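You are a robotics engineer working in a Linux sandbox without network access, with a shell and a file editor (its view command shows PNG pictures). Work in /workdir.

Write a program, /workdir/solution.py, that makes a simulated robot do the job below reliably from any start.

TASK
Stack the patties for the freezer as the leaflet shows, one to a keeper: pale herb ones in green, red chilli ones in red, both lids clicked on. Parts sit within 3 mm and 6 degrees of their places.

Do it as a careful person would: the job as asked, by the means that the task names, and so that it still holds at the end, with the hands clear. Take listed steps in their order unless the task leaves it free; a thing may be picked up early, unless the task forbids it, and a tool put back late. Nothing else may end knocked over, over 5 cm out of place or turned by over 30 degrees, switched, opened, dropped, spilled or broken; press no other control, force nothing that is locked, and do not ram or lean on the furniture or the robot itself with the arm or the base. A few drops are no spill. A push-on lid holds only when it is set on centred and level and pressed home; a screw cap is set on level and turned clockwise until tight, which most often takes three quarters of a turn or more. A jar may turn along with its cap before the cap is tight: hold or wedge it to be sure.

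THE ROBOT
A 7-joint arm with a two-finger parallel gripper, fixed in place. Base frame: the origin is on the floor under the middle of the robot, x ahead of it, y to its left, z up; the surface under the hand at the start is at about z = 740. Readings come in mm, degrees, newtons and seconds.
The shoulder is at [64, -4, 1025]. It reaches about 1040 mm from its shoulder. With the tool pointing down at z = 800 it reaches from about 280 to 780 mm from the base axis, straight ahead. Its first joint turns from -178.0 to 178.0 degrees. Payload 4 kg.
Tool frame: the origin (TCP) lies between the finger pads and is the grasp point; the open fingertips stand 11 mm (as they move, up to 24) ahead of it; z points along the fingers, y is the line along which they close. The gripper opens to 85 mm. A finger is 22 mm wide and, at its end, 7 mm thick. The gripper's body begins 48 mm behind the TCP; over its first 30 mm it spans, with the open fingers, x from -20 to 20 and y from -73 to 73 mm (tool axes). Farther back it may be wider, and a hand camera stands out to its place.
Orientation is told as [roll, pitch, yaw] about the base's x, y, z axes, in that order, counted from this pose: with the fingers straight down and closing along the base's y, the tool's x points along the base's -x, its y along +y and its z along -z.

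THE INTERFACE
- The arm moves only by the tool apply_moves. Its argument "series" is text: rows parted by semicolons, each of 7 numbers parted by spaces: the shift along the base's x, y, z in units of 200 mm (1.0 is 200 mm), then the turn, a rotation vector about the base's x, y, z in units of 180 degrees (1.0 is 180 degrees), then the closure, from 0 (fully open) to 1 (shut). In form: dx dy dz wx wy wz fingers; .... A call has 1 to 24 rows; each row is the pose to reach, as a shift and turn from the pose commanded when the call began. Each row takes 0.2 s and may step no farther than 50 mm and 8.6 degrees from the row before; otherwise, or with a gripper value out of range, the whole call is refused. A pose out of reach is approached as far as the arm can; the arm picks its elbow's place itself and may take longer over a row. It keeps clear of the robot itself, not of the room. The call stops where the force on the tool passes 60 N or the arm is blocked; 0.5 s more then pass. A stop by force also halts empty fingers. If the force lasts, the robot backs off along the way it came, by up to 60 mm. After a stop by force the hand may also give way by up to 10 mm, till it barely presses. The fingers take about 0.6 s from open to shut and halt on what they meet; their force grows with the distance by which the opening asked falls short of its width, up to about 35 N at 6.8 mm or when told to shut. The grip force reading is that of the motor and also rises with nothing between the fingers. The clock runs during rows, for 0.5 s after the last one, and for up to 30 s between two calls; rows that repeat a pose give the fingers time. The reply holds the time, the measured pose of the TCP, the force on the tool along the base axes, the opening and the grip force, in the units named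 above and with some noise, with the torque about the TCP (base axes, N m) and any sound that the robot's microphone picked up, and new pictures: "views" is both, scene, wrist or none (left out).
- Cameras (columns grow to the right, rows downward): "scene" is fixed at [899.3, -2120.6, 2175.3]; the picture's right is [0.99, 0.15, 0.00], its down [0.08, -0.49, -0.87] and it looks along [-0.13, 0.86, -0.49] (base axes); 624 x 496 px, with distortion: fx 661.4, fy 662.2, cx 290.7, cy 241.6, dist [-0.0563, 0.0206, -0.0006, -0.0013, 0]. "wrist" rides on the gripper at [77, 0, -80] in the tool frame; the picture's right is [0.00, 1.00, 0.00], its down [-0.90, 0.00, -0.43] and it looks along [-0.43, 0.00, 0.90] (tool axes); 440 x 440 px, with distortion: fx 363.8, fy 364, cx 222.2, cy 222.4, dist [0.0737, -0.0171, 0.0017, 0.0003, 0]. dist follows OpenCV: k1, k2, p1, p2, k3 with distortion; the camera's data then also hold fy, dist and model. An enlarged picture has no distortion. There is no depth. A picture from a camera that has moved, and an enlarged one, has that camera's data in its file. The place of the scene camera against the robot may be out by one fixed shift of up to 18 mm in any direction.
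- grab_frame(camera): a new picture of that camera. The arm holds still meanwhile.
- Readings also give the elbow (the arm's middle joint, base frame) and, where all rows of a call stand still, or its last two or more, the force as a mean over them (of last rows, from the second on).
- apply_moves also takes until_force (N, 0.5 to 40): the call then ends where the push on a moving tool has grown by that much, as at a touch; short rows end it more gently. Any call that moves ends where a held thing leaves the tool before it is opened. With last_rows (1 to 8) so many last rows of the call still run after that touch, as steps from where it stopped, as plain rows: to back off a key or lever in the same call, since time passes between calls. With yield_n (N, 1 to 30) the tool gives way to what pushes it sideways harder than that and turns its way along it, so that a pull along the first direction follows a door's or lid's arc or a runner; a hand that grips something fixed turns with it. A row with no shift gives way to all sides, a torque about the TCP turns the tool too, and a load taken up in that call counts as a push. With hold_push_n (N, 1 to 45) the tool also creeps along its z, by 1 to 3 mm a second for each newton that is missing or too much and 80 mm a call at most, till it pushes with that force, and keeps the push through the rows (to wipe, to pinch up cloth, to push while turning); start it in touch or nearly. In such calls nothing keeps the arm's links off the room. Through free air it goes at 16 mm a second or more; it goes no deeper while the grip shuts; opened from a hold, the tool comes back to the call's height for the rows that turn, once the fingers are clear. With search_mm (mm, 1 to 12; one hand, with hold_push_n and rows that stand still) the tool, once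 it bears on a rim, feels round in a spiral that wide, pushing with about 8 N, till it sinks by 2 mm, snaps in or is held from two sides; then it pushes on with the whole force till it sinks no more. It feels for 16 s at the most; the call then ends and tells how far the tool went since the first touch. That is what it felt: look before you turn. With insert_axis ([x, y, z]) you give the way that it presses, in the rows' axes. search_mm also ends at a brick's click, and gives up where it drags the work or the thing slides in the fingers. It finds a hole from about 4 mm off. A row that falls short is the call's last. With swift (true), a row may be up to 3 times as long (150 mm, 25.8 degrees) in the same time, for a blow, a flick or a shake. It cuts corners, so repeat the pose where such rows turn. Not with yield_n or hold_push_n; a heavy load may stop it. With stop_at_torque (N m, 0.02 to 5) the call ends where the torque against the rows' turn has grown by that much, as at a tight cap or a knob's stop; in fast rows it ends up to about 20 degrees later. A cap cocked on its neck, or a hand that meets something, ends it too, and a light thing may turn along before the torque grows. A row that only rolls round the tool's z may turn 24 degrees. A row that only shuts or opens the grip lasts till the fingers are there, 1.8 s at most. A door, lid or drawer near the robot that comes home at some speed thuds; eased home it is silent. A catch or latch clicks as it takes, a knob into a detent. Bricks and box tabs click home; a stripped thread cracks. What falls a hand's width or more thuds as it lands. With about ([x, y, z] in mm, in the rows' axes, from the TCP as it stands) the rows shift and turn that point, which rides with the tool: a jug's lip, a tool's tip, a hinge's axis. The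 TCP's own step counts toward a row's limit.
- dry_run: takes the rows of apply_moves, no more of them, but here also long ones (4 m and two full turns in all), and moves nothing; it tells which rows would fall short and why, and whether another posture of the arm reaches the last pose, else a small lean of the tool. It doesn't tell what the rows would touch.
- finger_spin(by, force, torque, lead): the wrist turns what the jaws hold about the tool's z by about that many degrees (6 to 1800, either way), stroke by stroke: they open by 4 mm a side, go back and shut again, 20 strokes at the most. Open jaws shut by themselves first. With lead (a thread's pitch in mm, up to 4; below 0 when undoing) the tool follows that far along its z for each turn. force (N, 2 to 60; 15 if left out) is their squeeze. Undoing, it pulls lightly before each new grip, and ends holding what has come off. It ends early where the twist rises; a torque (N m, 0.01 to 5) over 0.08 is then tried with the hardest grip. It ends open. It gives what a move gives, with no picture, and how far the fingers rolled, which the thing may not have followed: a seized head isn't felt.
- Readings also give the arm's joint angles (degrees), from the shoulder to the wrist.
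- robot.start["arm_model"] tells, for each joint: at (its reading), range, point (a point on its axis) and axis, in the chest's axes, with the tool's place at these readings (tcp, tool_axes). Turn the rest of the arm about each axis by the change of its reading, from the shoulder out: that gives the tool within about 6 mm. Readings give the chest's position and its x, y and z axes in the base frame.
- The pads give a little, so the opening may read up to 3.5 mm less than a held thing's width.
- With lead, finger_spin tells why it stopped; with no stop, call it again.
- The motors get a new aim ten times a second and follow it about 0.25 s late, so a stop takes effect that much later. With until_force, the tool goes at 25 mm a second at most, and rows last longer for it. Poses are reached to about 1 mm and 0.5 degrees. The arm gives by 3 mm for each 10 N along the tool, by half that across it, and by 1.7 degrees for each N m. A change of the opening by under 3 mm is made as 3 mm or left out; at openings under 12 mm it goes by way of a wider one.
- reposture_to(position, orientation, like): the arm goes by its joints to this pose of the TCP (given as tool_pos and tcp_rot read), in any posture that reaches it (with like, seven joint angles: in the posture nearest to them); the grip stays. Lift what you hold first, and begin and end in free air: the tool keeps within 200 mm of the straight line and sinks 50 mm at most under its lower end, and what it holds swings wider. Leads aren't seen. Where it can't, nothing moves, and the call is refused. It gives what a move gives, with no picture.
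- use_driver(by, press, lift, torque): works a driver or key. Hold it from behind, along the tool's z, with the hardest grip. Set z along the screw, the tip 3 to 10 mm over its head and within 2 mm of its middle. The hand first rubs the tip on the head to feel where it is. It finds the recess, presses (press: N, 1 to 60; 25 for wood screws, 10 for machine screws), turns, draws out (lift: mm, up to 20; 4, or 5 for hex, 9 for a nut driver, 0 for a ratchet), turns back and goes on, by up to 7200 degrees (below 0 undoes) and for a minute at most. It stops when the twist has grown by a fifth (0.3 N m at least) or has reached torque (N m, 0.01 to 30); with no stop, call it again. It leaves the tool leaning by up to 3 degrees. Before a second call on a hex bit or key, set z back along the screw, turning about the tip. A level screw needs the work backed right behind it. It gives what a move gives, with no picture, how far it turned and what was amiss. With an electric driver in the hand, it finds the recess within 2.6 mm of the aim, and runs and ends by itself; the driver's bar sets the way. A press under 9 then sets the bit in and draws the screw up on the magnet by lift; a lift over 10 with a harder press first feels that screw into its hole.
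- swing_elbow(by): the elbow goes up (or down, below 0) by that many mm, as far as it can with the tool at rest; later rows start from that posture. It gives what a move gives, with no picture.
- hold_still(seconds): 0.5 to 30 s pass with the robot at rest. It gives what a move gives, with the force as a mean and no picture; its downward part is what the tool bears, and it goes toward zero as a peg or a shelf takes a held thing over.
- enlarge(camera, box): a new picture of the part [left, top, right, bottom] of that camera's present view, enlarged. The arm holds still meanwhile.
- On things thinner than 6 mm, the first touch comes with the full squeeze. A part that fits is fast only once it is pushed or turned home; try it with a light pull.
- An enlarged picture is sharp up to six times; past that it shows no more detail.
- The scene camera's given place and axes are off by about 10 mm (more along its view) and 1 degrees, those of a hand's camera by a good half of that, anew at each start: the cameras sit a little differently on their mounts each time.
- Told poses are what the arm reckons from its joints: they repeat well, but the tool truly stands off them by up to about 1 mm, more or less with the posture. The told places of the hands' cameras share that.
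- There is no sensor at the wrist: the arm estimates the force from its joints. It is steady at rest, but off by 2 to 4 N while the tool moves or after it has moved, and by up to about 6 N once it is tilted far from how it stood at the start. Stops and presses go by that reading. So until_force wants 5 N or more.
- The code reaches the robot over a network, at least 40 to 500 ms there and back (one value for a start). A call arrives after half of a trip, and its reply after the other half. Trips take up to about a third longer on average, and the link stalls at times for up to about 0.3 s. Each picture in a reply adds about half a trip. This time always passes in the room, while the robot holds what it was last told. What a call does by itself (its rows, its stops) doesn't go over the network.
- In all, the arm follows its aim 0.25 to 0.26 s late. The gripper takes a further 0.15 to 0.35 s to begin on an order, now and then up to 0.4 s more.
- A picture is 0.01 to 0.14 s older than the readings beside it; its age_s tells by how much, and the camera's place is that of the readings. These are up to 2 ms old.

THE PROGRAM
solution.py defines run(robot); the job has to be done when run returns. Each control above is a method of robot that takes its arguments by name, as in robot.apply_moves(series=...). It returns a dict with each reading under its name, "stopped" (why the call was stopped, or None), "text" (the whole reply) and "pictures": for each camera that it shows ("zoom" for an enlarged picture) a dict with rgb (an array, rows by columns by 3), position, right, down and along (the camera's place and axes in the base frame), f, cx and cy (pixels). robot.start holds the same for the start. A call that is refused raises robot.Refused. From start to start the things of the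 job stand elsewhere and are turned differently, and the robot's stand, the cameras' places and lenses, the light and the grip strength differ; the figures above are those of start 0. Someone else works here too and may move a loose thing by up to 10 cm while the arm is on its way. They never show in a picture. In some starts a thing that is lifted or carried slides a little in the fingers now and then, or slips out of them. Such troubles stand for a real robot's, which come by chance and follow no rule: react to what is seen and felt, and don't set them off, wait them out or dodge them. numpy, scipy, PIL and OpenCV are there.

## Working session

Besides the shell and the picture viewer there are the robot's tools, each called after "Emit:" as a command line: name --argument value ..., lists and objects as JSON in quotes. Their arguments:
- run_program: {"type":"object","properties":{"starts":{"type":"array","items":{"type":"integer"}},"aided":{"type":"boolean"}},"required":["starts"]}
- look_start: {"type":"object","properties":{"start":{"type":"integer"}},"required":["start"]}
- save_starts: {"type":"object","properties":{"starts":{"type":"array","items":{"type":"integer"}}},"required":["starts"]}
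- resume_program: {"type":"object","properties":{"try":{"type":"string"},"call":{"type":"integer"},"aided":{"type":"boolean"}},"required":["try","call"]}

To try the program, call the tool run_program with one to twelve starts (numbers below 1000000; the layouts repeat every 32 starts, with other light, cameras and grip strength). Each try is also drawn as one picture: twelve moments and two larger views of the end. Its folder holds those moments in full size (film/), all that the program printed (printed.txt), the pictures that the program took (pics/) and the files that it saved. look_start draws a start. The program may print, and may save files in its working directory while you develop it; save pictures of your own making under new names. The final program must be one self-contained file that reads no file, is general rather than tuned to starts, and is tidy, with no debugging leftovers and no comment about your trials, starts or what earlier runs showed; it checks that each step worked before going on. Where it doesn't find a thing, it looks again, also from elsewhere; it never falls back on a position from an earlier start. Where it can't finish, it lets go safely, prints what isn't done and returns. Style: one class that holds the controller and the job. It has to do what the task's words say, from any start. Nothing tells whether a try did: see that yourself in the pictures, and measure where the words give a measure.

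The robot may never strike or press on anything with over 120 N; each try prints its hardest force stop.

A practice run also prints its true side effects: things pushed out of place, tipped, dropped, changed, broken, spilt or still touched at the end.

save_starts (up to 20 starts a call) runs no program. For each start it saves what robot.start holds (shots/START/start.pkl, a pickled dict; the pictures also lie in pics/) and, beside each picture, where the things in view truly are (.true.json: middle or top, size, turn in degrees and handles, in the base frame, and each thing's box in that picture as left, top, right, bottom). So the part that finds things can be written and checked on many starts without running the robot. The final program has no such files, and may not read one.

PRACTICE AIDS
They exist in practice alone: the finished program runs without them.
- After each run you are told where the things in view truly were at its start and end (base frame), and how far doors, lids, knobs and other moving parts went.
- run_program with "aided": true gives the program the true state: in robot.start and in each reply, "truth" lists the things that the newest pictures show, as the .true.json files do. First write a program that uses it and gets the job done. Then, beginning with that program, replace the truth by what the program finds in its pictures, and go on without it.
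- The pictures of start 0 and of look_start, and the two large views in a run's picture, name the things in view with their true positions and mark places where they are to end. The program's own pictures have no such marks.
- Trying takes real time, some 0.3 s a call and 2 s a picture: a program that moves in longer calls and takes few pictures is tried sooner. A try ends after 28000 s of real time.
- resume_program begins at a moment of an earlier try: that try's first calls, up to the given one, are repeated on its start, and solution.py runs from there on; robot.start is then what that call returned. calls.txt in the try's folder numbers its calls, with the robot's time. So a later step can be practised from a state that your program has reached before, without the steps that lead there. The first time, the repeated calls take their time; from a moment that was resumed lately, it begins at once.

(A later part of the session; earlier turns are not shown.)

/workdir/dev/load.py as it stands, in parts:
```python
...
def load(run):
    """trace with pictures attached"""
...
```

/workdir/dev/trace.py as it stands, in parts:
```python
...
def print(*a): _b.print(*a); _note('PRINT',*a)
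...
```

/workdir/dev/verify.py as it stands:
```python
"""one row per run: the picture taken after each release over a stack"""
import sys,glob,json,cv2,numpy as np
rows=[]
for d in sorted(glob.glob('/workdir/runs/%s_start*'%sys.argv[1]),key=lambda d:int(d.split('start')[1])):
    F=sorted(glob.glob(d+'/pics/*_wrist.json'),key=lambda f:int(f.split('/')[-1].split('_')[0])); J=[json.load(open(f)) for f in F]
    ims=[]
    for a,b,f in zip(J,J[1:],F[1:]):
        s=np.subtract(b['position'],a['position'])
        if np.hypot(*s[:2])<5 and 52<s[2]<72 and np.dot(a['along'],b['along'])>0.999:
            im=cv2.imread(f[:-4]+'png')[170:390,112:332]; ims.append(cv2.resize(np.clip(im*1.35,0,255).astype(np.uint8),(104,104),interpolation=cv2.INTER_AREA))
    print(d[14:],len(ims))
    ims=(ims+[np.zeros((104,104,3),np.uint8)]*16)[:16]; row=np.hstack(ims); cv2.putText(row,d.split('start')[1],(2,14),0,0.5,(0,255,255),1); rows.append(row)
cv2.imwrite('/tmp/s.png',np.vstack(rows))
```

Emit:
run_program --starts '[1024,1025,1026,1027,1028,1029,1030,1031,1032,1033,1034,1035]'

```text
start 1024: the program ran to its end; ended at 958 s after 451 calls; force stops 0; side effects: none; picture: runs/051_start1024/film.png
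truly, at the start (base frame, mm): keeper holder middle [601.0, 324.0, 749.0], turned -133.0 degrees; green keeper middle [338.0, 328.0, 758.0], turned 135.0 degrees; herb patty middle [473.0, 662.0, 749.0], turned 123.0 degrees; green keeper middle [348.0, 218.0, 758.0], turned 43.0 degrees; herb patty middle [264.0, 604.0, 749.0], turned -171.0 degrees; green keeper middle [197.0, 451.0, 758.0], turned -16.0 degrees; herb patty middle [428.0, 351.0, 749.0], turned 115.0 degrees; red keeper middle [553.0, 59.0, 758.0], turned 141.0 degrees; chilli patty middle [902.0, 182.0, 749.0], turned 114.0 degrees; red keeper middle [621.0, -38.0, 758.0], turned 14.0 degrees; chilli patty middle [814.0, -72.0, 749.0], turned -174.0 degrees; red keeper middle [708.0, -108.0, 758.0], turned -156.0 degrees; chilli patty middle [618.0, 180.0, 749.0], turned 158.0 degrees; green lid middle [518.0, 160.0, 752.0], turned 45.0 degrees; red lid middle [448.0, 118.0, 752.0], turned 139.0 degrees; patty plate middle [412.0, 471.0, 747.0], turned 138.0 degrees
truly, at the end (base frame, mm): keeper holder middle [601.0, 324.0, 749.0], turned -133.0 degrees; green keeper middle [645.0, 359.0, 770.0], turned 83.0 degrees; green keeper middle [645.0, 359.0, 800.0], turned 3.0 degrees; green keeper middle [645.0, 360.0, 830.0], turned -92.0 degrees; red keeper middle [569.0, 279.0, 770.0], turned 162.0 degrees; red keeper middle [570.0, 279.0, 800.0], turned 45.0 degrees; red keeper middle [570.0, 279.0, 830.0], turned -118.0 degrees; green lid middle [645.0, 360.0, 854.0], turned 24.0 degrees; red lid middle [570.0, 279.0, 854.0], turned 150.0 degrees
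Both stacks are filled and closed.

start 1025: the program ran to its end; ended at 864 s after 511 calls; force stops 0; side effects: none; picture: runs/051_start1025/film.png
truly, at the start (base frame, mm): keeper holder middle [529.0, 294.0, 749.0], turned -37.0 degrees; green keeper middle [308.0, 323.0, 758.0], turned -121.0 degrees; herb patty middle [282.0, 418.0, 749.0], turned 49.0 degrees; green keeper middle [571.0, 446.0, 758.0], turned 35.0 degrees; herb patty middle [442.0, 518.0, 754.0], turned -156.0 degrees; green keeper middle [154.0, 545.0, 758.0], turned -178.0 degrees; herb patty middle [380.0, 407.0, 749.0], turned 163.0 degrees; red keeper middle [590.0, 63.0, 758.0], turned -16.0 degrees; chilli patty middle [928.0, 235.0, 749.0], turned -72.0 degrees; red keeper middle [642.0, 373.0, 758.0], turned -136.0 degrees; chilli patty middle [786.0, 119.0, 754.0], turned -130.0 degrees; red keeper middle [749.0, -89.0, 758.0], turned 110.0 degrees; chilli patty middle [746.0, 189.0, 754.0], turned -95.0 degrees; green lid middle [385.0, 213.0, 752.0], turned 136.0 degrees; red lid middle [483.0, 169.0, 752.0], turned 27.0 degrees
truly, at the end (base frame, mm): keeper holder middle [529.0, 294.0, 749.0], turned -37.0 degrees; green keeper middle [489.0, 333.0, 800.0], turned -134.0 degrees; green keeper middle [489.0, 333.0, 770.0], turned 30.0 degrees; green keeper middle [488.0, 333.0, 830.0], turned 138.0 degrees; red keeper middle [576.0, 266.0, 800.0], turned 5.0 degrees; red keeper middle [577.0, 267.0, 770.0], turned -142.0 degrees; red keeper middle [576.0, 267.0, 830.0], turned 146.0 degrees; green lid middle [488.0, 333.0, 854.0], turned 139.0 degrees; red lid middle [576.0, 267.0, 854.0], turned 50.0 degrees
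herb patty: the fingers get no hold on it
Both stacks are filled and closed.

start 1026: the program ran to its end; ended at 851 s after 423 calls; force stops 0; side effects: none; picture: runs/051_start1026/film.png
truly, at the start (base frame, mm): keeper holder middle [470.0, 351.0, 749.0], turned -48.0 degrees; green keeper middle [233.0, 305.0, 758.0], turned 111.0 degrees; herb patty middle [122.0, 504.0, 749.0], turned -54.0 degrees; green keeper middle [205.0, 407.0, 758.0], turned 127.0 degrees; herb patty middle [339.0, 499.0, 754.0], turned -155.0 degrees; green keeper middle [128.0, 348.0, 758.0], turned -135.0 degrees; herb patty middle [410.0, 691.0, 749.0], turned 87.0 degrees; red keeper middle [425.0, 111.0, 758.0], turned -89.0 degrees; chilli patty middle [504.0, 164.0, 749.0], turned 46.0 degrees; red keeper middle [539.0, 19.0, 758.0], turned -9.0 degrees; chilli patty middle [798.0, 210.0, 749.0], turned 112.0 degrees; red keeper middle [634.0, -74.0, 758.0], turned -176.0 degrees; chilli patty middle [745.0, -13.0, 749.0], turned 161.0 degrees; green lid middle [393.0, 239.0, 752.0], turned -124.0 degrees; red lid middle [289.0, 184.0, 752.0], turned 154.0 degrees; patty plate middle [297.0, 523.0, 747.0], turned 135.0 degrees
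truly, at the end (base frame, mm): keeper holder middle [470.0, 351.0, 749.0], turned -48.0 degrees; green keeper middle [439.0, 397.0, 770.0], turned 97.0 degrees; green keeper middle [439.0, 398.0, 800.0], turned 103.0 degrees; green keeper middle [439.0, 397.0, 830.0], turned -167.0 degrees; red keeper middle [513.0, 316.0, 770.0], turned -64.0 degrees; red keeper middle [513.0, 316.0, 800.0], turned 24.0 degrees; red keeper middle [513.0, 315.0, 830.0], turned -133.0 degrees; green lid middle [439.0, 397.0, 854.0], turned -79.0 degrees; red lid middle [513.0, 315.0, 854.0], turned 150.0 degrees
red keeper: it slipped out of the fingers
Both stacks are filled and closed.

start 1027: the program ran to its end; ended at 760 s after 444 calls; force stops 0; side effects: none; picture: runs/051_start1027/film.png
truly, at the start (base frame, mm): keeper holder middle [493.0, -50.0, 749.0], turned -90.0 degrees; green keeper middle [375.0, 11.0, 758.0], turned 151.0 degrees; herb patty middle [342.0, 155.0, 749.0], turned 176.0 degrees; green keeper middle [602.0, 39.0, 758.0], turned 3.0 degrees; herb patty middle [568.0, 379.0, 749.0], turned 85.0 degrees; green keeper middle [342.0, 313.0, 758.0], turned 151.0 degrees; herb patty middle [656.0, 237.0, 749.0], turned -156.0 degrees; red keeper middle [358.0, -189.0, 758.0], turned -126.0 degrees; red keeper middle [329.0, -291.0, 758.0], turned 94.0 degrees; chilli patty middle [597.0, -46.0, 749.0], turned -16.0 degrees; red keeper middle [382.0, -376.0, 758.0], turned 101.0 degrees; green lid middle [328.0, -81.0, 752.0], turned 98.0 degrees; red lid middle [613.0, -165.0, 752.0], turned 172.0 degrees; patty plate middle [530.0, 210.0, 747.0], turned 90.0 degrees
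truly, at the end (base frame, mm): keeper holder middle [493.0, -50.0, 749.0], turned -90.0 degrees; green keeper middle [501.0, 5.0, 800.0], turned 149.0 degrees; green keeper middle [500.0, 5.0, 770.0], turned -17.0 degrees; green keeper middle [500.0, 5.0, 830.0], turned 104.0 degrees; red keeper middle [500.0, -105.0, 770.0], turned -108.0 degrees; red keeper middle [500.0, -105.0, 800.0], turned 128.0 degrees; red keeper middle [500.0, -104.0, 830.0], turned 137.0 degrees; green lid middle [500.0, 5.0, 854.0], turned 116.0 degrees; red lid middle [500.0, -104.0, 854.0], turned 175.0 degrees; patty plate middle [530.0, -310.0, 747.0], turned 90.0 degrees
Both stacks are filled and closed.

start 1028: the program ran to its end; ended at 797 s after 411 calls; force stops 0; side effects: none; picture: runs/051_start1028/film.png
truly, at the start (base frame, mm): keeper holder middle [591.0, 236.0, 749.0], turned -37.0 degrees; green keeper middle [395.0, 257.0, 758.0], turned 134.0 degrees; herb patty middle [303.0, 534.0, 749.0], turned -57.0 degrees; green keeper middle [316.0, 320.0, 758.0], turned -107.0 degrees; herb patty middle [521.0, 500.0, 755.0], turned -82.0 degrees; green keeper middle [216.0, 484.0, 758.0], turned -65.0 degrees; herb patty middle [449.0, 410.0, 755.0], turned 46.0 degrees; red keeper middle [615.0, 49.0, 758.0], turned 135.0 degrees; chilli patty middle [775.0, 222.0, 749.0], turned 28.0 degrees; red keeper middle [675.0, -13.0, 758.0], turned -154.0 degrees; chilli patty middle [910.0, 162.0, 749.0], turned -172.0 degrees; red keeper middle [793.0, -120.0, 758.0], turned 114.0 degrees; chilli patty middle [635.0, 357.0, 749.0], turned -111.0 degrees; green lid middle [465.0, 180.0, 752.0], turned -179.0 degrees; red lid middle [537.0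, 95.0, 752.0], turned 26.0 degrees; patty plate middle [482.0, 458.0, 747.0], turned 137.0 degrees
truly, at the end (base frame, mm): keeper holder middle [591.0, 236.0, 749.0], turned -37.0 degrees; green keeper middle [552.0, 275.0, 770.0], turned 127.0 degrees; green keeper middle [552.0, 275.0, 800.0], turned -128.0 degrees; green keeper middle [552.0, 275.0, 830.0], turned -108.0 degrees; red keeper middle [640.0, 209.0, 770.0], turned 149.0 degrees; red keeper middle [640.0, 209.0, 800.0], turned -131.0 degrees; red keeper middle [639.0, 209.0, 830.0], turned 144.0 degrees; green lid middle [552.0, 275.0, 854.0], turned -156.0 degrees; red lid middle [639.0, 209.0, 854.0], turned 35.0 degrees
Both stacks are filled and closed.

start 1029: the program ran to its end; ended at 869 s after 461 calls; force stops 0; side effects: none; picture: runs/051_start1029/film.png
truly, at the start (base frame, mm): keeper holder middle [624.0, 305.0, 749.0], turned 135.0 degrees; green keeper middle [443.0, 341.0, 758.0], turned -142.0 degrees; herb patty middle [498.0, 525.0, 754.0], turned 131.0 degrees; green keeper middle [380.0, 277.0, 758.0], turned 53.0 degrees; herb patty middle [415.0, 634.0, 749.0], turned 29.0 degrees; green keeper middle [344.0, 374.0, 758.0], turned 114.0 degrees; herb patty middle [284.0, 561.0, 749.0], turned -143.0 degrees; red keeper middle [617.0, 78.0, 758.0], turned 159.0 degrees; chilli patty middle [797.0, 281.0, 749.0], turned 130.0 degrees; red keeper middle [909.0, -82.0, 758.0], turned -118.0 degrees; chilli patty middle [955.0, 26.0, 749.0], turned 58.0 degrees; red keeper middle [779.0, -43.0, 758.0], turned 143.0 degrees; chilli patty middle [710.0, 7.0, 749.0], turned 133.0 degrees; green lid middle [469.0, 216.0, 752.0], turned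 112.0 degrees; red lid middle [567.0, 153.0, 752.0], turned -131.0 degrees; patty plate middle [508.0, 502.0, 747.0], turned 137.0 degrees
truly, at the end (base frame, mm): keeper holder middle [624.0, 305.0, 749.0], turned 135.0 degrees; green keeper middle [659.0, 263.0, 800.0], turned 34.0 degrees; green keeper middle [660.0, 263.0, 830.0], turned 88.0 degrees; red keeper middle [580.0, 339.0, 770.0], turned -177.0 degrees; red keeper middle [581.0, 340.0, 830.0], turned -81.0 degrees; red keeper middle [581.0, 340.0, 800.0], turned 179.0 degrees; green lid middle [660.0, 263.0, 854.0], turned 108.0 degrees; red lid middle [581.0, 340.0, 854.0], turned -115.0 degrees
Both stacks are filled and closed.

start 1030: the program ran to its end; ended at 930 s after 464 calls; force stops 0; side effects: none; picture: runs/051_start1030/film.png
truly, at the start (base frame, mm): keeper holder middle [566.0, 326.0, 749.0], turned -46.0 degrees; green keeper middle [368.0, 314.0, 758.0], turned 138.0 degrees; herb patty middle [269.0, 654.0, 749.0], turned -128.0 degrees; green keeper middle [284.0, 349.0, 758.0], turned -140.0 degrees; herb patty middle [467.0, 510.0, 754.0], turned -155.0 degrees; green keeper middle [263.0, 491.0, 758.0], turned -37.0 degrees; herb patty middle [618.0, 448.0, 749.0], turned 137.0 degrees; red keeper middle [732.0, 254.0, 758.0], turned 37.0 degrees; chilli patty middle [790.0, 80.0, 754.0], turned 135.0 degrees; red keeper middle [612.0, 108.0, 758.0], turned 69.0 degrees; chilli patty middle [875.0, 238.0, 749.0], turned 41.0 degrees; red keeper middle [804.0, -116.0, 758.0], turned 71.0 degrees; chilli patty middle [708.0, -28.0, 749.0], turned -138.0 degrees; green lid middle [459.0, 266.0, 752.0], turned -169.0 degrees; red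 lid middle [663.0, 201.0, 752.0], turned 123.0 degrees
truly, at the end (base frame, mm): keeper holder middle [566.0, 326.0, 749.0], turned -46.0 degrees; green keeper middle [534.0, 371.0, 770.0], turned 132.0 degrees; green keeper middle [535.0, 371.0, 800.0], turned -160.0 degrees; green keeper middle [535.0, 371.0, 830.0], turned -66.0 degrees; red keeper middle [611.0, 292.0, 770.0], turned 44.0 degrees; red keeper middle [611.0, 291.0, 800.0], turned 92.0 degrees; red keeper middle [611.0, 291.0, 830.0], turned 106.0 degrees; green lid middle [535.0, 371.0, 854.0], turned -148.0 degrees; red lid middle [611.0, 291.0, 854.0], turned 166.0 degrees
chilli patty: it is no longer held properly
Both stacks are filled and closed.

start 1031: the program ran to its end; ended at 816 s after 419 calls; force stops 0; side effects: none; picture: runs/051_start1031/film.png
truly, at the start (base frame, mm): keeper holder middle [596.0, 242.0, 749.0], turned -45.0 degrees; green keeper middle [403.0, 262.0, 758.0], turned 135.0 degrees; herb patty middle [413.0, 424.0, 754.0], turned -179.0 degrees; green keeper middle [333.0, 321.0, 758.0], turned 127.0 degrees; herb patty middle [450.0, 512.0, 754.0], turned -175.0 degrees; green keeper middle [348.0, 191.0, 758.0], turned -62.0 degrees; herb patty middle [607.0, 385.0, 749.0], turned -157.0 degrees; red keeper middle [712.0, 296.0, 758.0], turned 172.0 degrees; chilli patty middle [784.0, -206.0, 749.0], turned -39.0 degrees; red keeper middle [654.0, 8.0, 758.0], turned -122.0 degrees; chilli patty middle [912.0, -16.0, 749.0], turned 55.0 degrees; red keeper middle [702.0, -132.0, 758.0], turned -145.0 degrees; chilli patty middle [770.0, -85.0, 749.0], turned 149.0 degrees; green lid middle [490.0, 135.0, 752.0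], turned 149.0 degrees; red lid middle [586.0, 90.0, 752.0], turned 45.0 degrees
truly, at the end (base frame, mm): keeper holder middle [596.0, 242.0, 749.0], turned -45.0 degrees; green keeper middle [563.0, 286.0, 770.0], turned 129.0 degrees; green keeper middle [563.0, 287.0, 800.0], turned 108.0 degrees; green keeper middle [563.0, 287.0, 830.0], turned -67.0 degrees; red keeper middle [641.0, 208.0, 770.0], turned 166.0 degrees; red keeper middle [641.0, 208.0, 800.0], turned -104.0 degrees; red keeper middle [641.0, 209.0, 830.0], turned -114.0 degrees; green lid middle [563.0, 287.0, 854.0], turned 161.0 degrees; red lid middle [641.0, 209.0, 854.0], turned 55.0 degrees
Both stacks are filled and closed.

start 1032: the program ran to its end; ended at 756 s after 416 calls; force stops 0; side effects: none; picture: runs/051_start1032/film.png
truly, at the start (base frame, mm): keeper holder middle [593.0, 288.0, 749.0], turned -51.0 degrees; green keeper middle [378.0, 257.0, 758.0], turned 128.0 degrees; herb patty middle [391.0, 551.0, 754.0], turned 160.0 degrees; green keeper middle [328.0, 335.0, 758.0], turned -121.0 degrees; herb patty middle [548.0, 473.0, 749.0], turned -151.0 degrees; green keeper middle [203.0, 408.0, 758.0], turned -35.0 degrees; herb patty middle [257.0, 463.0, 749.0], turned 45.0 degrees; red keeper middle [627.0, 20.0, 758.0], turned 41.0 degrees; chilli patty middle [500.0, 76.0, 749.0], turned 168.0 degrees; red keeper middle [664.0, -111.0, 758.0], turned -42.0 degrees; chilli patty middle [919.0, 147.0, 749.0], turned 35.0 degrees; red keeper middle [715.0, -41.0, 758.0], turned 131.0 degrees; chilli patty middle [927.0, 38.0, 749.0], turned 99.0 degrees; green lid middle [475.0, 221.0, 752.0], turned 86.0 degrees; red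 lid middle [582.0, 131.0, 752.0], turned -133.0 degrees
truly, at the end (base frame, mm): keeper holder middle [593.0, 288.0, 749.0], turned -51.0 degrees; green keeper middle [564.0, 336.0, 770.0], turned 122.0 degrees; green keeper middle [565.0, 336.0, 800.0], turned -138.0 degrees; green keeper middle [565.0, 336.0, 830.0], turned -69.0 degrees; red keeper middle [635.0, 251.0, 770.0], turned 66.0 degrees; red keeper middle [635.0, 250.0, 830.0], turned -9.0 degrees; red keeper middle [635.0, 250.0, 800.0], turned 155.0 degrees; green lid middle [565.0, 336.0, 854.0], turned 91.0 degrees; red lid middle [635.0, 250.0, 854.0], turned -123.0 degrees
chilli patty: it does not sit properly
Both stacks are filled and closed.

start 1033: the program ran to its end; ended at 770 s after 414 calls; force stops 0; side effects: none; picture: runs/051_start1033/film.png
truly, at the start (base frame, mm): keeper holder middle [458.0, 347.0, 749.0], turned -43.0 degrees; green keeper middle [567.0, 410.0, 758.0], turned 9.0 degrees; herb patty middle [322.0, 441.0, 749.0], turned -34.0 degrees; green keeper middle [507.0, 489.0, 758.0], turned 145.0 degrees; herb patty middle [324.0, 620.0, 754.0], turned 119.0 degrees; green keeper middle [314.0, 299.0, 758.0], turned -95.0 degrees; herb patty middle [109.0, 638.0, 749.0], turned 125.0 degrees; red keeper middle [403.0, 222.0, 758.0], turned 93.0 degrees; chilli patty middle [648.0, -15.0, 749.0], turned -103.0 degrees; red keeper middle [570.0, 119.0, 758.0], turned 137.0 degrees; chilli patty middle [825.0, 197.0, 749.0], turned 65.0 degrees; red keeper middle [467.0, 103.0, 758.0], turned 40.0 degrees; chilli patty middle [612.0, 214.0, 754.0], turned -118.0 degrees; green lid middle [146.0, 468.0, 752.0], turned -12.0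 degrees; red lid middle [233.0, 403.0, 752.0], turned 171.0 degrees; patty plate middle [665.0, 226.0, 747.0], turned 135.0 degrees
truly, at the end (base frame, mm): keeper holder middle [458.0, 347.0, 749.0], turned -43.0 degrees; green keeper middle [423.0, 390.0, 830.0], turned 15.0 degrees; green keeper middle [424.0, 390.0, 770.0], turned 145.0 degrees; green keeper middle [423.0, 390.0, 800.0], turned -99.0 degrees; red keeper middle [504.0, 315.0, 770.0], turned 95.0 degrees; red keeper middle [505.0, 315.0, 800.0], turned 159.0 degrees; red keeper middle [505.0, 315.0, 830.0], turned 63.0 degrees; green lid middle [423.0, 390.0, 854.0], turned -45.0 degrees; red lid middle [505.0, 315.0, 854.0], turned 136.0 degrees
Both stacks are filled and closed.

start 1034: the program ran to its end; ended at 720 s after 407 calls; force stops 0; side effects: none; picture: runs/051_start1034/film.png
truly, at the start (base frame, mm): keeper holder middle [469.0, -176.0, 749.0], turned -88.0 degrees; green keeper middle [385.0, -12.0, 758.0], turned 84.0 degrees; herb patty middle [371.0, 251.0, 749.0], turned 3.0 degrees; green keeper middle [328.0, 78.0, 758.0], turned -57.0 degrees; herb patty middle [610.0, 139.0, 756.0], turned -52.0 degrees; green keeper middle [294.0, -21.0, 758.0], turned 0.0 degrees; herb patty middle [592.0, -19.0, 749.0], turned -72.0 degrees; red keeper middle [331.0, -297.0, 758.0], turned 16.0 degrees; chilli patty middle [615.0, -125.0, 749.0], turned -93.0 degrees; red keeper middle [365.0, -398.0, 758.0], turned 73.0 degrees; chilli patty middle [468.0, -578.0, 749.0], turned 21.0 degrees; red keeper middle [365.0, -511.0, 758.0], turned -37.0 degrees; chilli patty middle [485.0, -417.0, 754.0], turned -63.0 degrees; green lid middle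 [333.0, -99.0, 752.0], turned 86.0 degrees; red lid middle [320.0, -186.0, 752.0], turned -64.0 degrees; patty plate middle [522.0, -398.0, 747.0], turned 88.0 degrees
truly, at the end (base frame, mm): keeper holder middle [469.0, -177.0, 749.0], turned -88.0 degrees; green keeper middle [475.0, -122.0, 770.0], turned 69.0 degrees; green keeper middle [475.0, -122.0, 830.0], turned -91.0 degrees; green keeper middle [475.0, -122.0, 800.0], turned -12.0 degrees; red keeper middle [479.0, -232.0, 770.0], turned 34.0 degrees; red keeper middle [479.0, -232.0, 800.0], turned 96.0 degrees; red keeper middle [479.0, -232.0, 830.0], turned -5.0 degrees; green lid middle [475.0, -122.0, 854.0], turned 106.0 degrees; red lid middle [479.0, -232.0, 854.0], turned -57.0 degrees; patty plate middle [522.0, -398.0, 747.0], turned 88.0 degrees
Both stacks are filled and closed.

start 1035: the program ran to its end; ended at 787 s after 455 calls; force stops 0; side effects: none; picture: runs/051_start1035/film.png
truly, at the start (base frame, mm): keeper holder middle [565.0, 304.0, 749.0], turned -44.0 degrees; green keeper middle [350.0, 326.0, 758.0], turned -84.0 degrees; herb patty middle [242.0, 644.0, 749.0], turned 35.0 degrees; green keeper middle [285.0, 423.0, 758.0], turned 141.0 degrees; herb patty middle [318.0, 687.0, 749.0], turned -49.0 degrees; green keeper middle [233.0, 513.0, 758.0], turned 130.0 degrees; herb patty middle [117.0, 544.0, 749.0], turned 155.0 degrees; red keeper middle [733.0, -56.0, 758.0], turned -110.0 degrees; chilli patty middle [600.0, 429.0, 749.0], turned -150.0 degrees; red keeper middle [671.0, 41.0, 758.0], turned 38.0 degrees; chilli patty middle [878.0, 279.0, 749.0], turned -172.0 degrees; chilli patty middle [544.0, 123.0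, 749.0], turned 162.0 degrees; green lid middle [429.0, 263.0, 752.0], turned -32.0 degrees; red lid middle [454.0, 171.0, 752.0], turned -45.0 degrees; patty plate middle [771.0, 191.0, 747.0], turned 135.0 degrees; patty plate middle [403.0, 559.0, 747.0], turned 135.0 degrees
truly, at the end (base frame, mm): keeper holder middle [565.0, 304.0, 749.0], turned -44.0 degrees; green keeper middle [531.0, 348.0, 770.0], turned -98.0 degrees; green keeper middle [531.0, 349.0, 800.0], turned 116.0 degrees; green keeper middle [531.0, 348.0, 830.0], turned 93.0 degrees; red keeper middle [610.0, 272.0, 800.0], turned -77.0 degrees; red keeper middle [610.0, 271.0, 770.0], turned 61.0 degrees; red keeper middle [609.0, 272.0, 830.0], turned 107.0 degrees; green lid middle [531.0, 348.0, 854.0], turned 3.0 degrees; red lid middle [609.0, 272.0, 854.0], turned -42.0 degrees
Both stacks are filled and closed.
```

```bash
cd /workdir/dev && python3 verify.py 051; cat ../runs/051_start1025/printed.txt; head -5 ../runs/051_start1025/calls.txt
```

```text
051_start1024 14
051_start1025 14
051_start1026 14
051_start1027 14
051_start1028 14
051_start1029 14
051_start1030 14
051_start1031 14
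051_start1032 14
051_start1033 14
051_start1034 14
051_start1035 14
herb patty: the fingers get no hold on it
Both stacks are filled and closed.
1 1.0 s apply_moves
2 8.7 s reposture_to
3 9.5 s apply_moves
4 11.8 s apply_moves
5 14.8 s apply_moves
```

View /tmp/s.png

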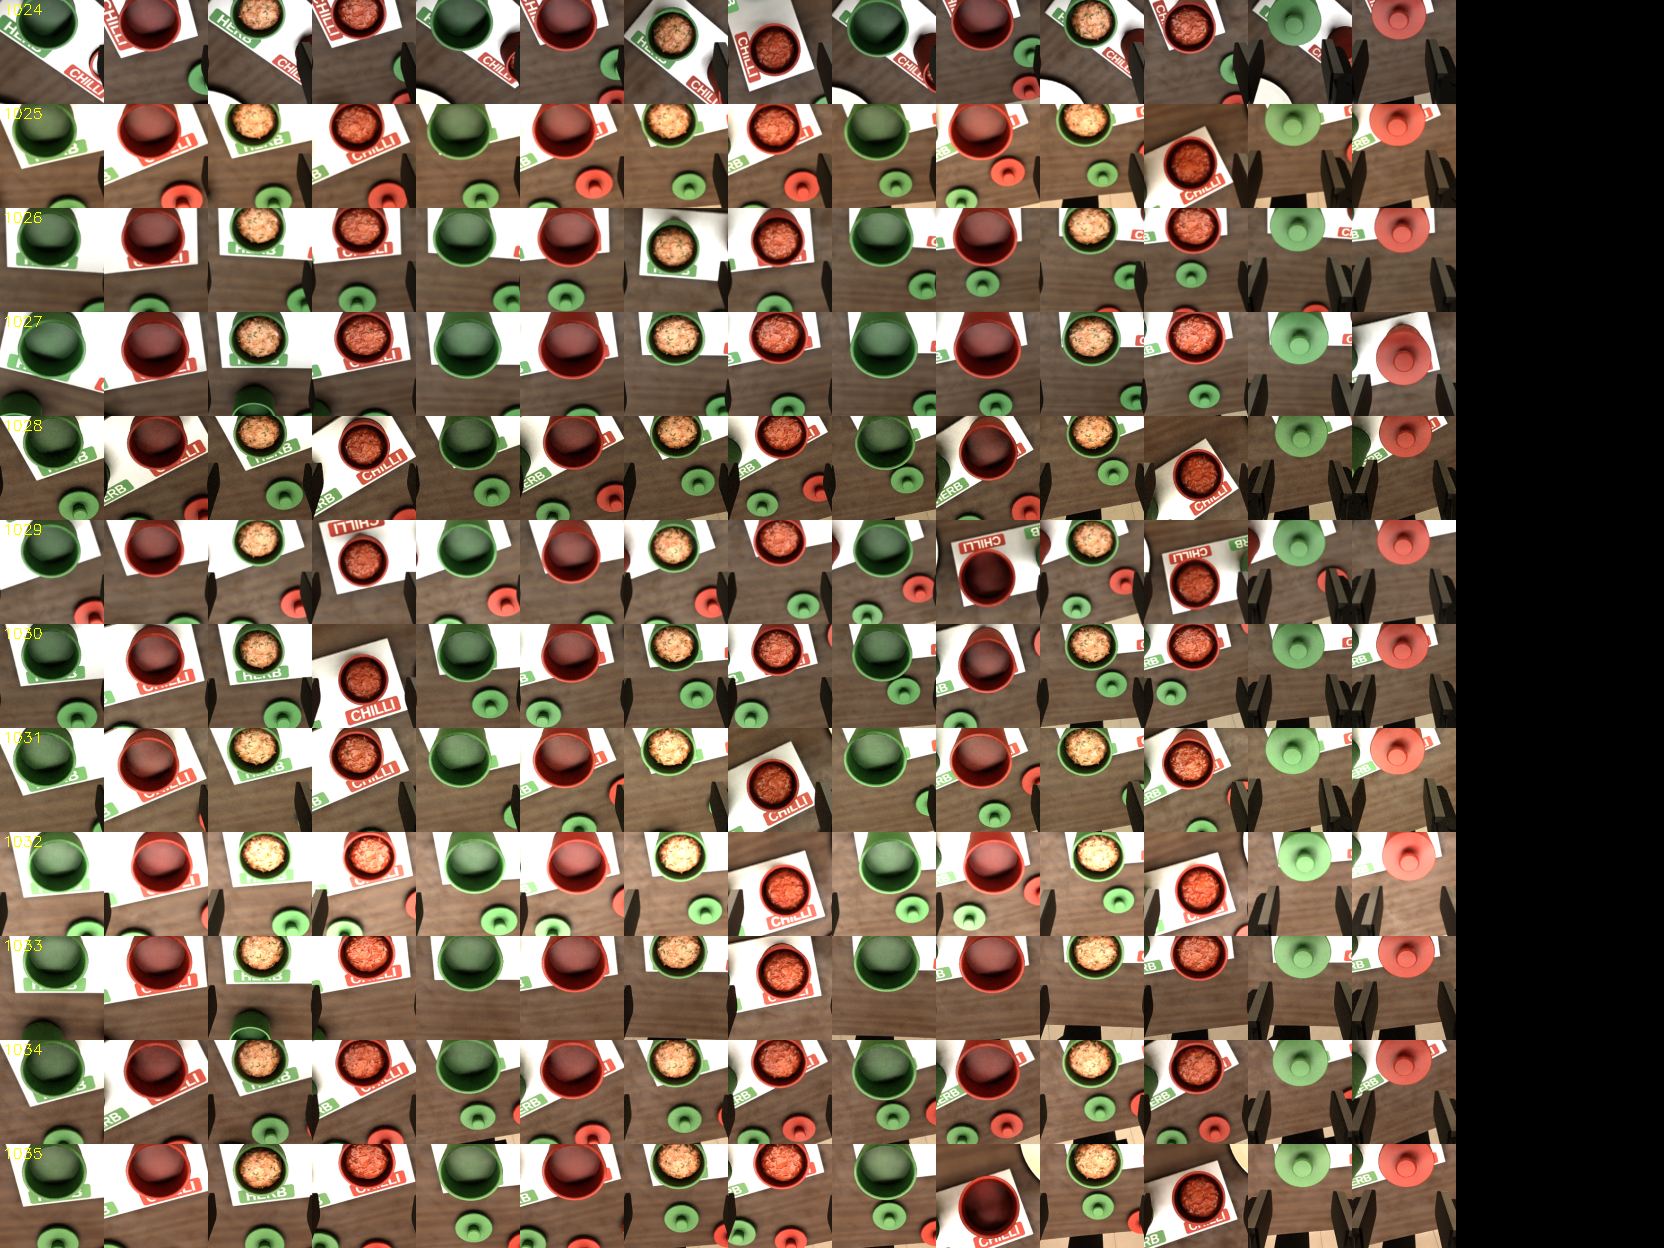

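```bash
cd /workdir/runs && cat > ../dev/sheet.py <<'E'
"""sheet of a run's wrist pictures around given call ranges: run cols lo-hi ..."""
import sys,glob,json,cv2,numpy as np
d='/workdir/runs/'+sys.argv[1]; F=sorted(glob.glob(d+'/pics/*_wrist.png'),key=lambda f:int(f.split('/')[-1].split('_')[0]))
ims=[]; S=int(sys.argv[3])
for a in sys.argv[4:]:
    lo,hi=map(int,a.split('-'))
    for f in F:
        n=int(f.split('/')[-1].split('_')[0])
        if lo<=n<=hi:
            im=cv2.imread(f); cv2.putText(im,str(n),(2,24),0,0.9,(0,255,255),2); ims.append(cv2.resize(im,(S,S),interpolation=cv2.INTER_AREA))
c=int(sys.argv[2])
while len(ims)%c: ims.append(np.zeros_like(ims[0]))
cv2.imwrite('/tmp/s.png',np.vstack([np.hstack(ims[i:i+c]) for i in range(0,len(ims),c)]))
E
for s in 1025 1026 1030 1032; do echo $s; grep -n reposture 051_start$s/calls.txt | tr '\n' ';'; echo; awk '$4=="hold_still"{printf "%s ",$1}' 051_start$s/calls.txt; echo; ls 051_start$s/pics | tail -1; done; cat 051_start1025/pics/005_wrist.json | head -c 600
```

```text
1025
2:2 8.7 s reposture_to;382:382 652.5 s reposture_to;511:511 863.7 s reposture_to;
66 97 100 103 176 215 218 221 224 291 294 297 300 303 306 309 312 315 318 321 324 327 330 333 336 339 342 345 348 351 354 357 360 363 366 369 372 375 378 393 396 399 433 436 
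558_wrist.png
1026
2:2 8.9 s reposture_to;49:49 152.7 s reposture_to;423:423 851.2 s reposture_to;
75 78 81 84 121 185 223 226 229 304 307 310 343 
469_wrist.png
1030
2:2 10.0 s reposture_to;112:112 265.7 s reposture_to;464:464 930.3 s reposture_to;
65 68 71 74 103 133 136 139 142 145 148 151 154 157 160 230 267 270 273 276 279 282 285 352 387 390 
512_wrist.png
1032
2:2 9.3 s reposture_to;356:356 654.4 s reposture_to;416:416 755.6 s reposture_to;
61 64 67 107 110 113 116 176 179 182 185 188 191 222 225 228 231 303 335 338 341 
460_wrist.png
{"position": [361.5, -303.2, 1227.0], "right": [-0.7068, -0.7074, 0.0023], "down": [-0.7061, 0.7054, -0.0625], "along": [0.0427, -0.0458, -0.998], "f": 363.8, "cx": 222.2, "cy": 222.4, "fy": 364.0, "dist": [0.0737, -0.0171, 0.0017, 0.0003, 0], "model": "radial", "age_s": 0.04}
```

```bash
cd /workdir/dev && python3 sheet.py 051_start1025 6 240 312-440 && cp /tmp/s.png /tmp/a.png && python3 sheet.py 051_start1030 6 240 105-135 && cp /tmp/s.png /tmp/b.png && python3 sheet.py 051_start1032 6 240 376-400 && cp /tmp/s.png /tmp/c.png && python3 -c "
import cv2,numpy as np
cv2.imwrite('/tmp/s.png',np.vstack([cv2.imread('/tmp/%s.png'%n) for n in 'abc']))"
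```

```text
(no output)
```

View /tmp/s.png

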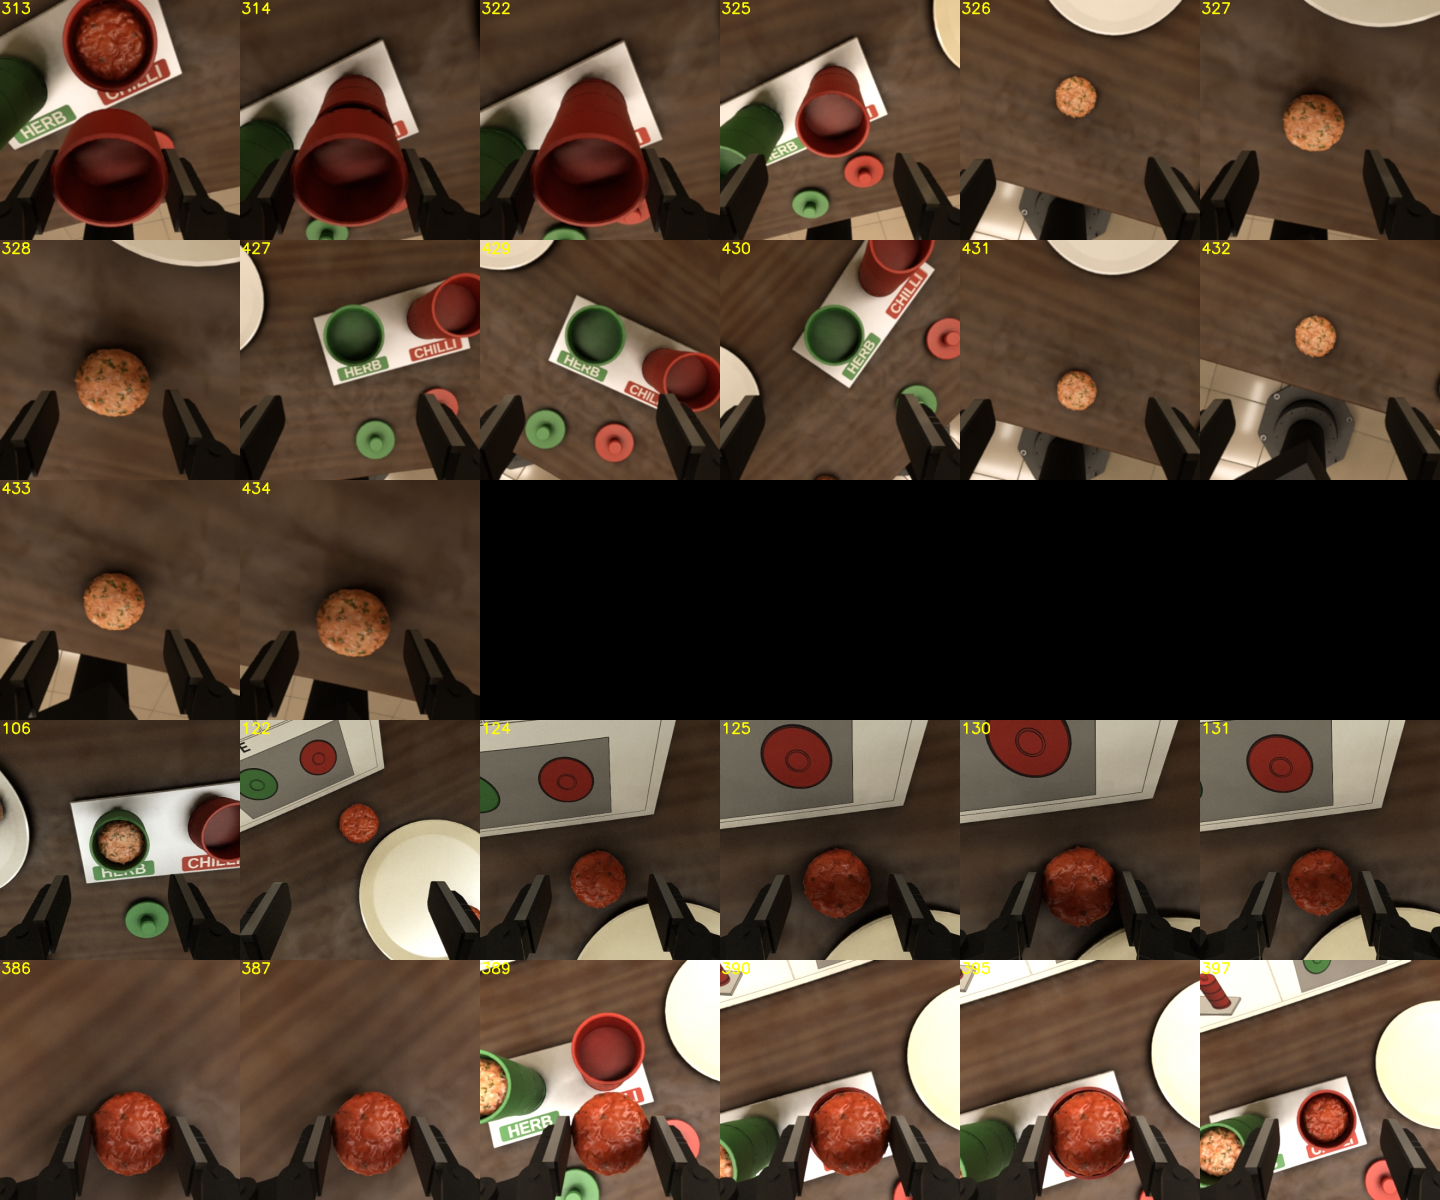

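```bash
cd /workdir/dev && cat > t54.py <<'E'
"""grip on a patty from acceptance to release"""
import sys,glob,pickle,numpy as np
R=[]
for f in sorted(glob.glob('/workdir/runs/*/trace.pkl')):
    run=f.split('/')[-2]
    if not any(run.startswith(a) for a in sys.argv[1:]): continue
    log=pickle.load(open(f,'rb'))
    for i,(k,kw,r) in enumerate(log[:-4]):
        if k!='hold_still' or 'views' not in log[i+1][1]: continue
        ask=85*(1-float(log[i-1][1]['series'].split()[6])); L=[]
        for j in range(i+2,len(log)):
            if log[j][0]!='apply_moves' or abs(85*(1-float(log[j][1]['series'].split(';')[0].split()[6]))-ask)>0.01: break
            L.append((log[j][2]['grip_width'],log[j][2]['finger_force']))
        if len(L)<3: continue
        L=np.array(L); R.append((round(ask,2),r['grip_width'],round((r['finger_force']+log[i-1][2]['finger_force'])/2,2),L[0,0],L[-1,0],L[:,1].mean().round(2),len(L),round(r['tcp_rot'][1]),run,i))
for r in sorted(R): print(*r)
E
python3 t54.py 050
```

```text
49.25 49.7 1.2 49.7 49.7 0.96 11 12 050_start36 123
49.26 50.0 1.15 50.0 50.0 0.72 11 0 050_start5 79
49.37 49.7 1.25 49.7 49.7 0.77 11 0 050_start67 73
49.5 49.6 1.05 49.6 49.6 0.74 7 36 050_start5 371
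49.5 49.6 1.1 49.6 49.6 0.93 12 0 050_start5 319
49.5 49.6 1.3 49.6 49.6 0.79 7 6 050_start5 204
49.5 49.7 1.0 49.7 49.7 0.96 7 0 050_start72 192
49.58 49.7 0.8 49.7 49.7 0.87 7 0 050_start36 384
49.66 50.1 1.3 50.1 49.7 0.72 14 0 050_start36 255
49.7 49.9 1.5 49.9 49.9 0.91 9 0 050_start72 65
49.7 50.0 1.0 50.0 50.0 0.87 6 6 050_start38 215
49.7 50.0 1.15 50.0 50.0 0.79 10 30 050_start38 106
49.7 50.1 1.15 50.1 50.1 0.85 6 0 050_start36 305
49.85 49.9 0.95 49.9 49.9 1.24 7 30 050_start72 361
49.88 50.4 0.95 50.4 50.4 1.05 6 0 050_start248 73
49.88 50.4 1.2 50.4 50.4 1.08 6 0 050_start72 110
49.88 50.4 1.25 50.1 50.1 0.77 6 0 050_start248 116
49.9 50.4 1.0 50.4 50.4 0.37 11 0 050_start67 116
49.9 50.7 0.85 50.7 50.7 0.73 7 6 050_start248 307
49.98 50.4 0.8 50.4 50.4 0.84 8 0 050_start67 195
49.98 50.4 1.05 50.4 50.4 0.84 7 36 050_start36 430
49.98 50.4 1.3 50.4 50.4 0.92 11 0 050_start67 244
49.99 50.1 1.5 50.1 50.1 1.17 12 0 050_start248 350
49.99 50.4 1.3 50.4 50.4 1.11 7 30 050_start72 229
49.99 50.4 1.65 50.1 50.1 1.11 11 0 050_start248 225
50.09 50.4 0.8 50.4 50.4 0.88 6 0 050_start38 177
50.09 50.4 0.95 50.4 50.4 0.83 12 0 050_start38 288
50.09 50.4 1.0 50.4 50.4 0.95 11 0 050_start38 335
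50.1 50.3 0.9 50.3 50.3 0.85 11 18 050_start5 117
50.1 50.3 0.95 50.3 50.3 0.52 12 0 050_start5 242
50.1 50.4 0.85 50.4 50.4 0.57 7 0 050_start248 185
50.1 50.4 1.0 50.4 50.4 0.68 6 6 050_start38 64
50.1 50.4 1.05 50.4 50.4 0.79 11 0 050_start36 67
50.1 50.7 0.85 50.7 50.7 0.36 7 0 050_start72 307
50.1 50.8 0.95 50.4 50.4 0.55 12 0 050_start67 315
50.1 50.8 1.05 50.8 50.4 0.85 12 0 050_start67 353
```

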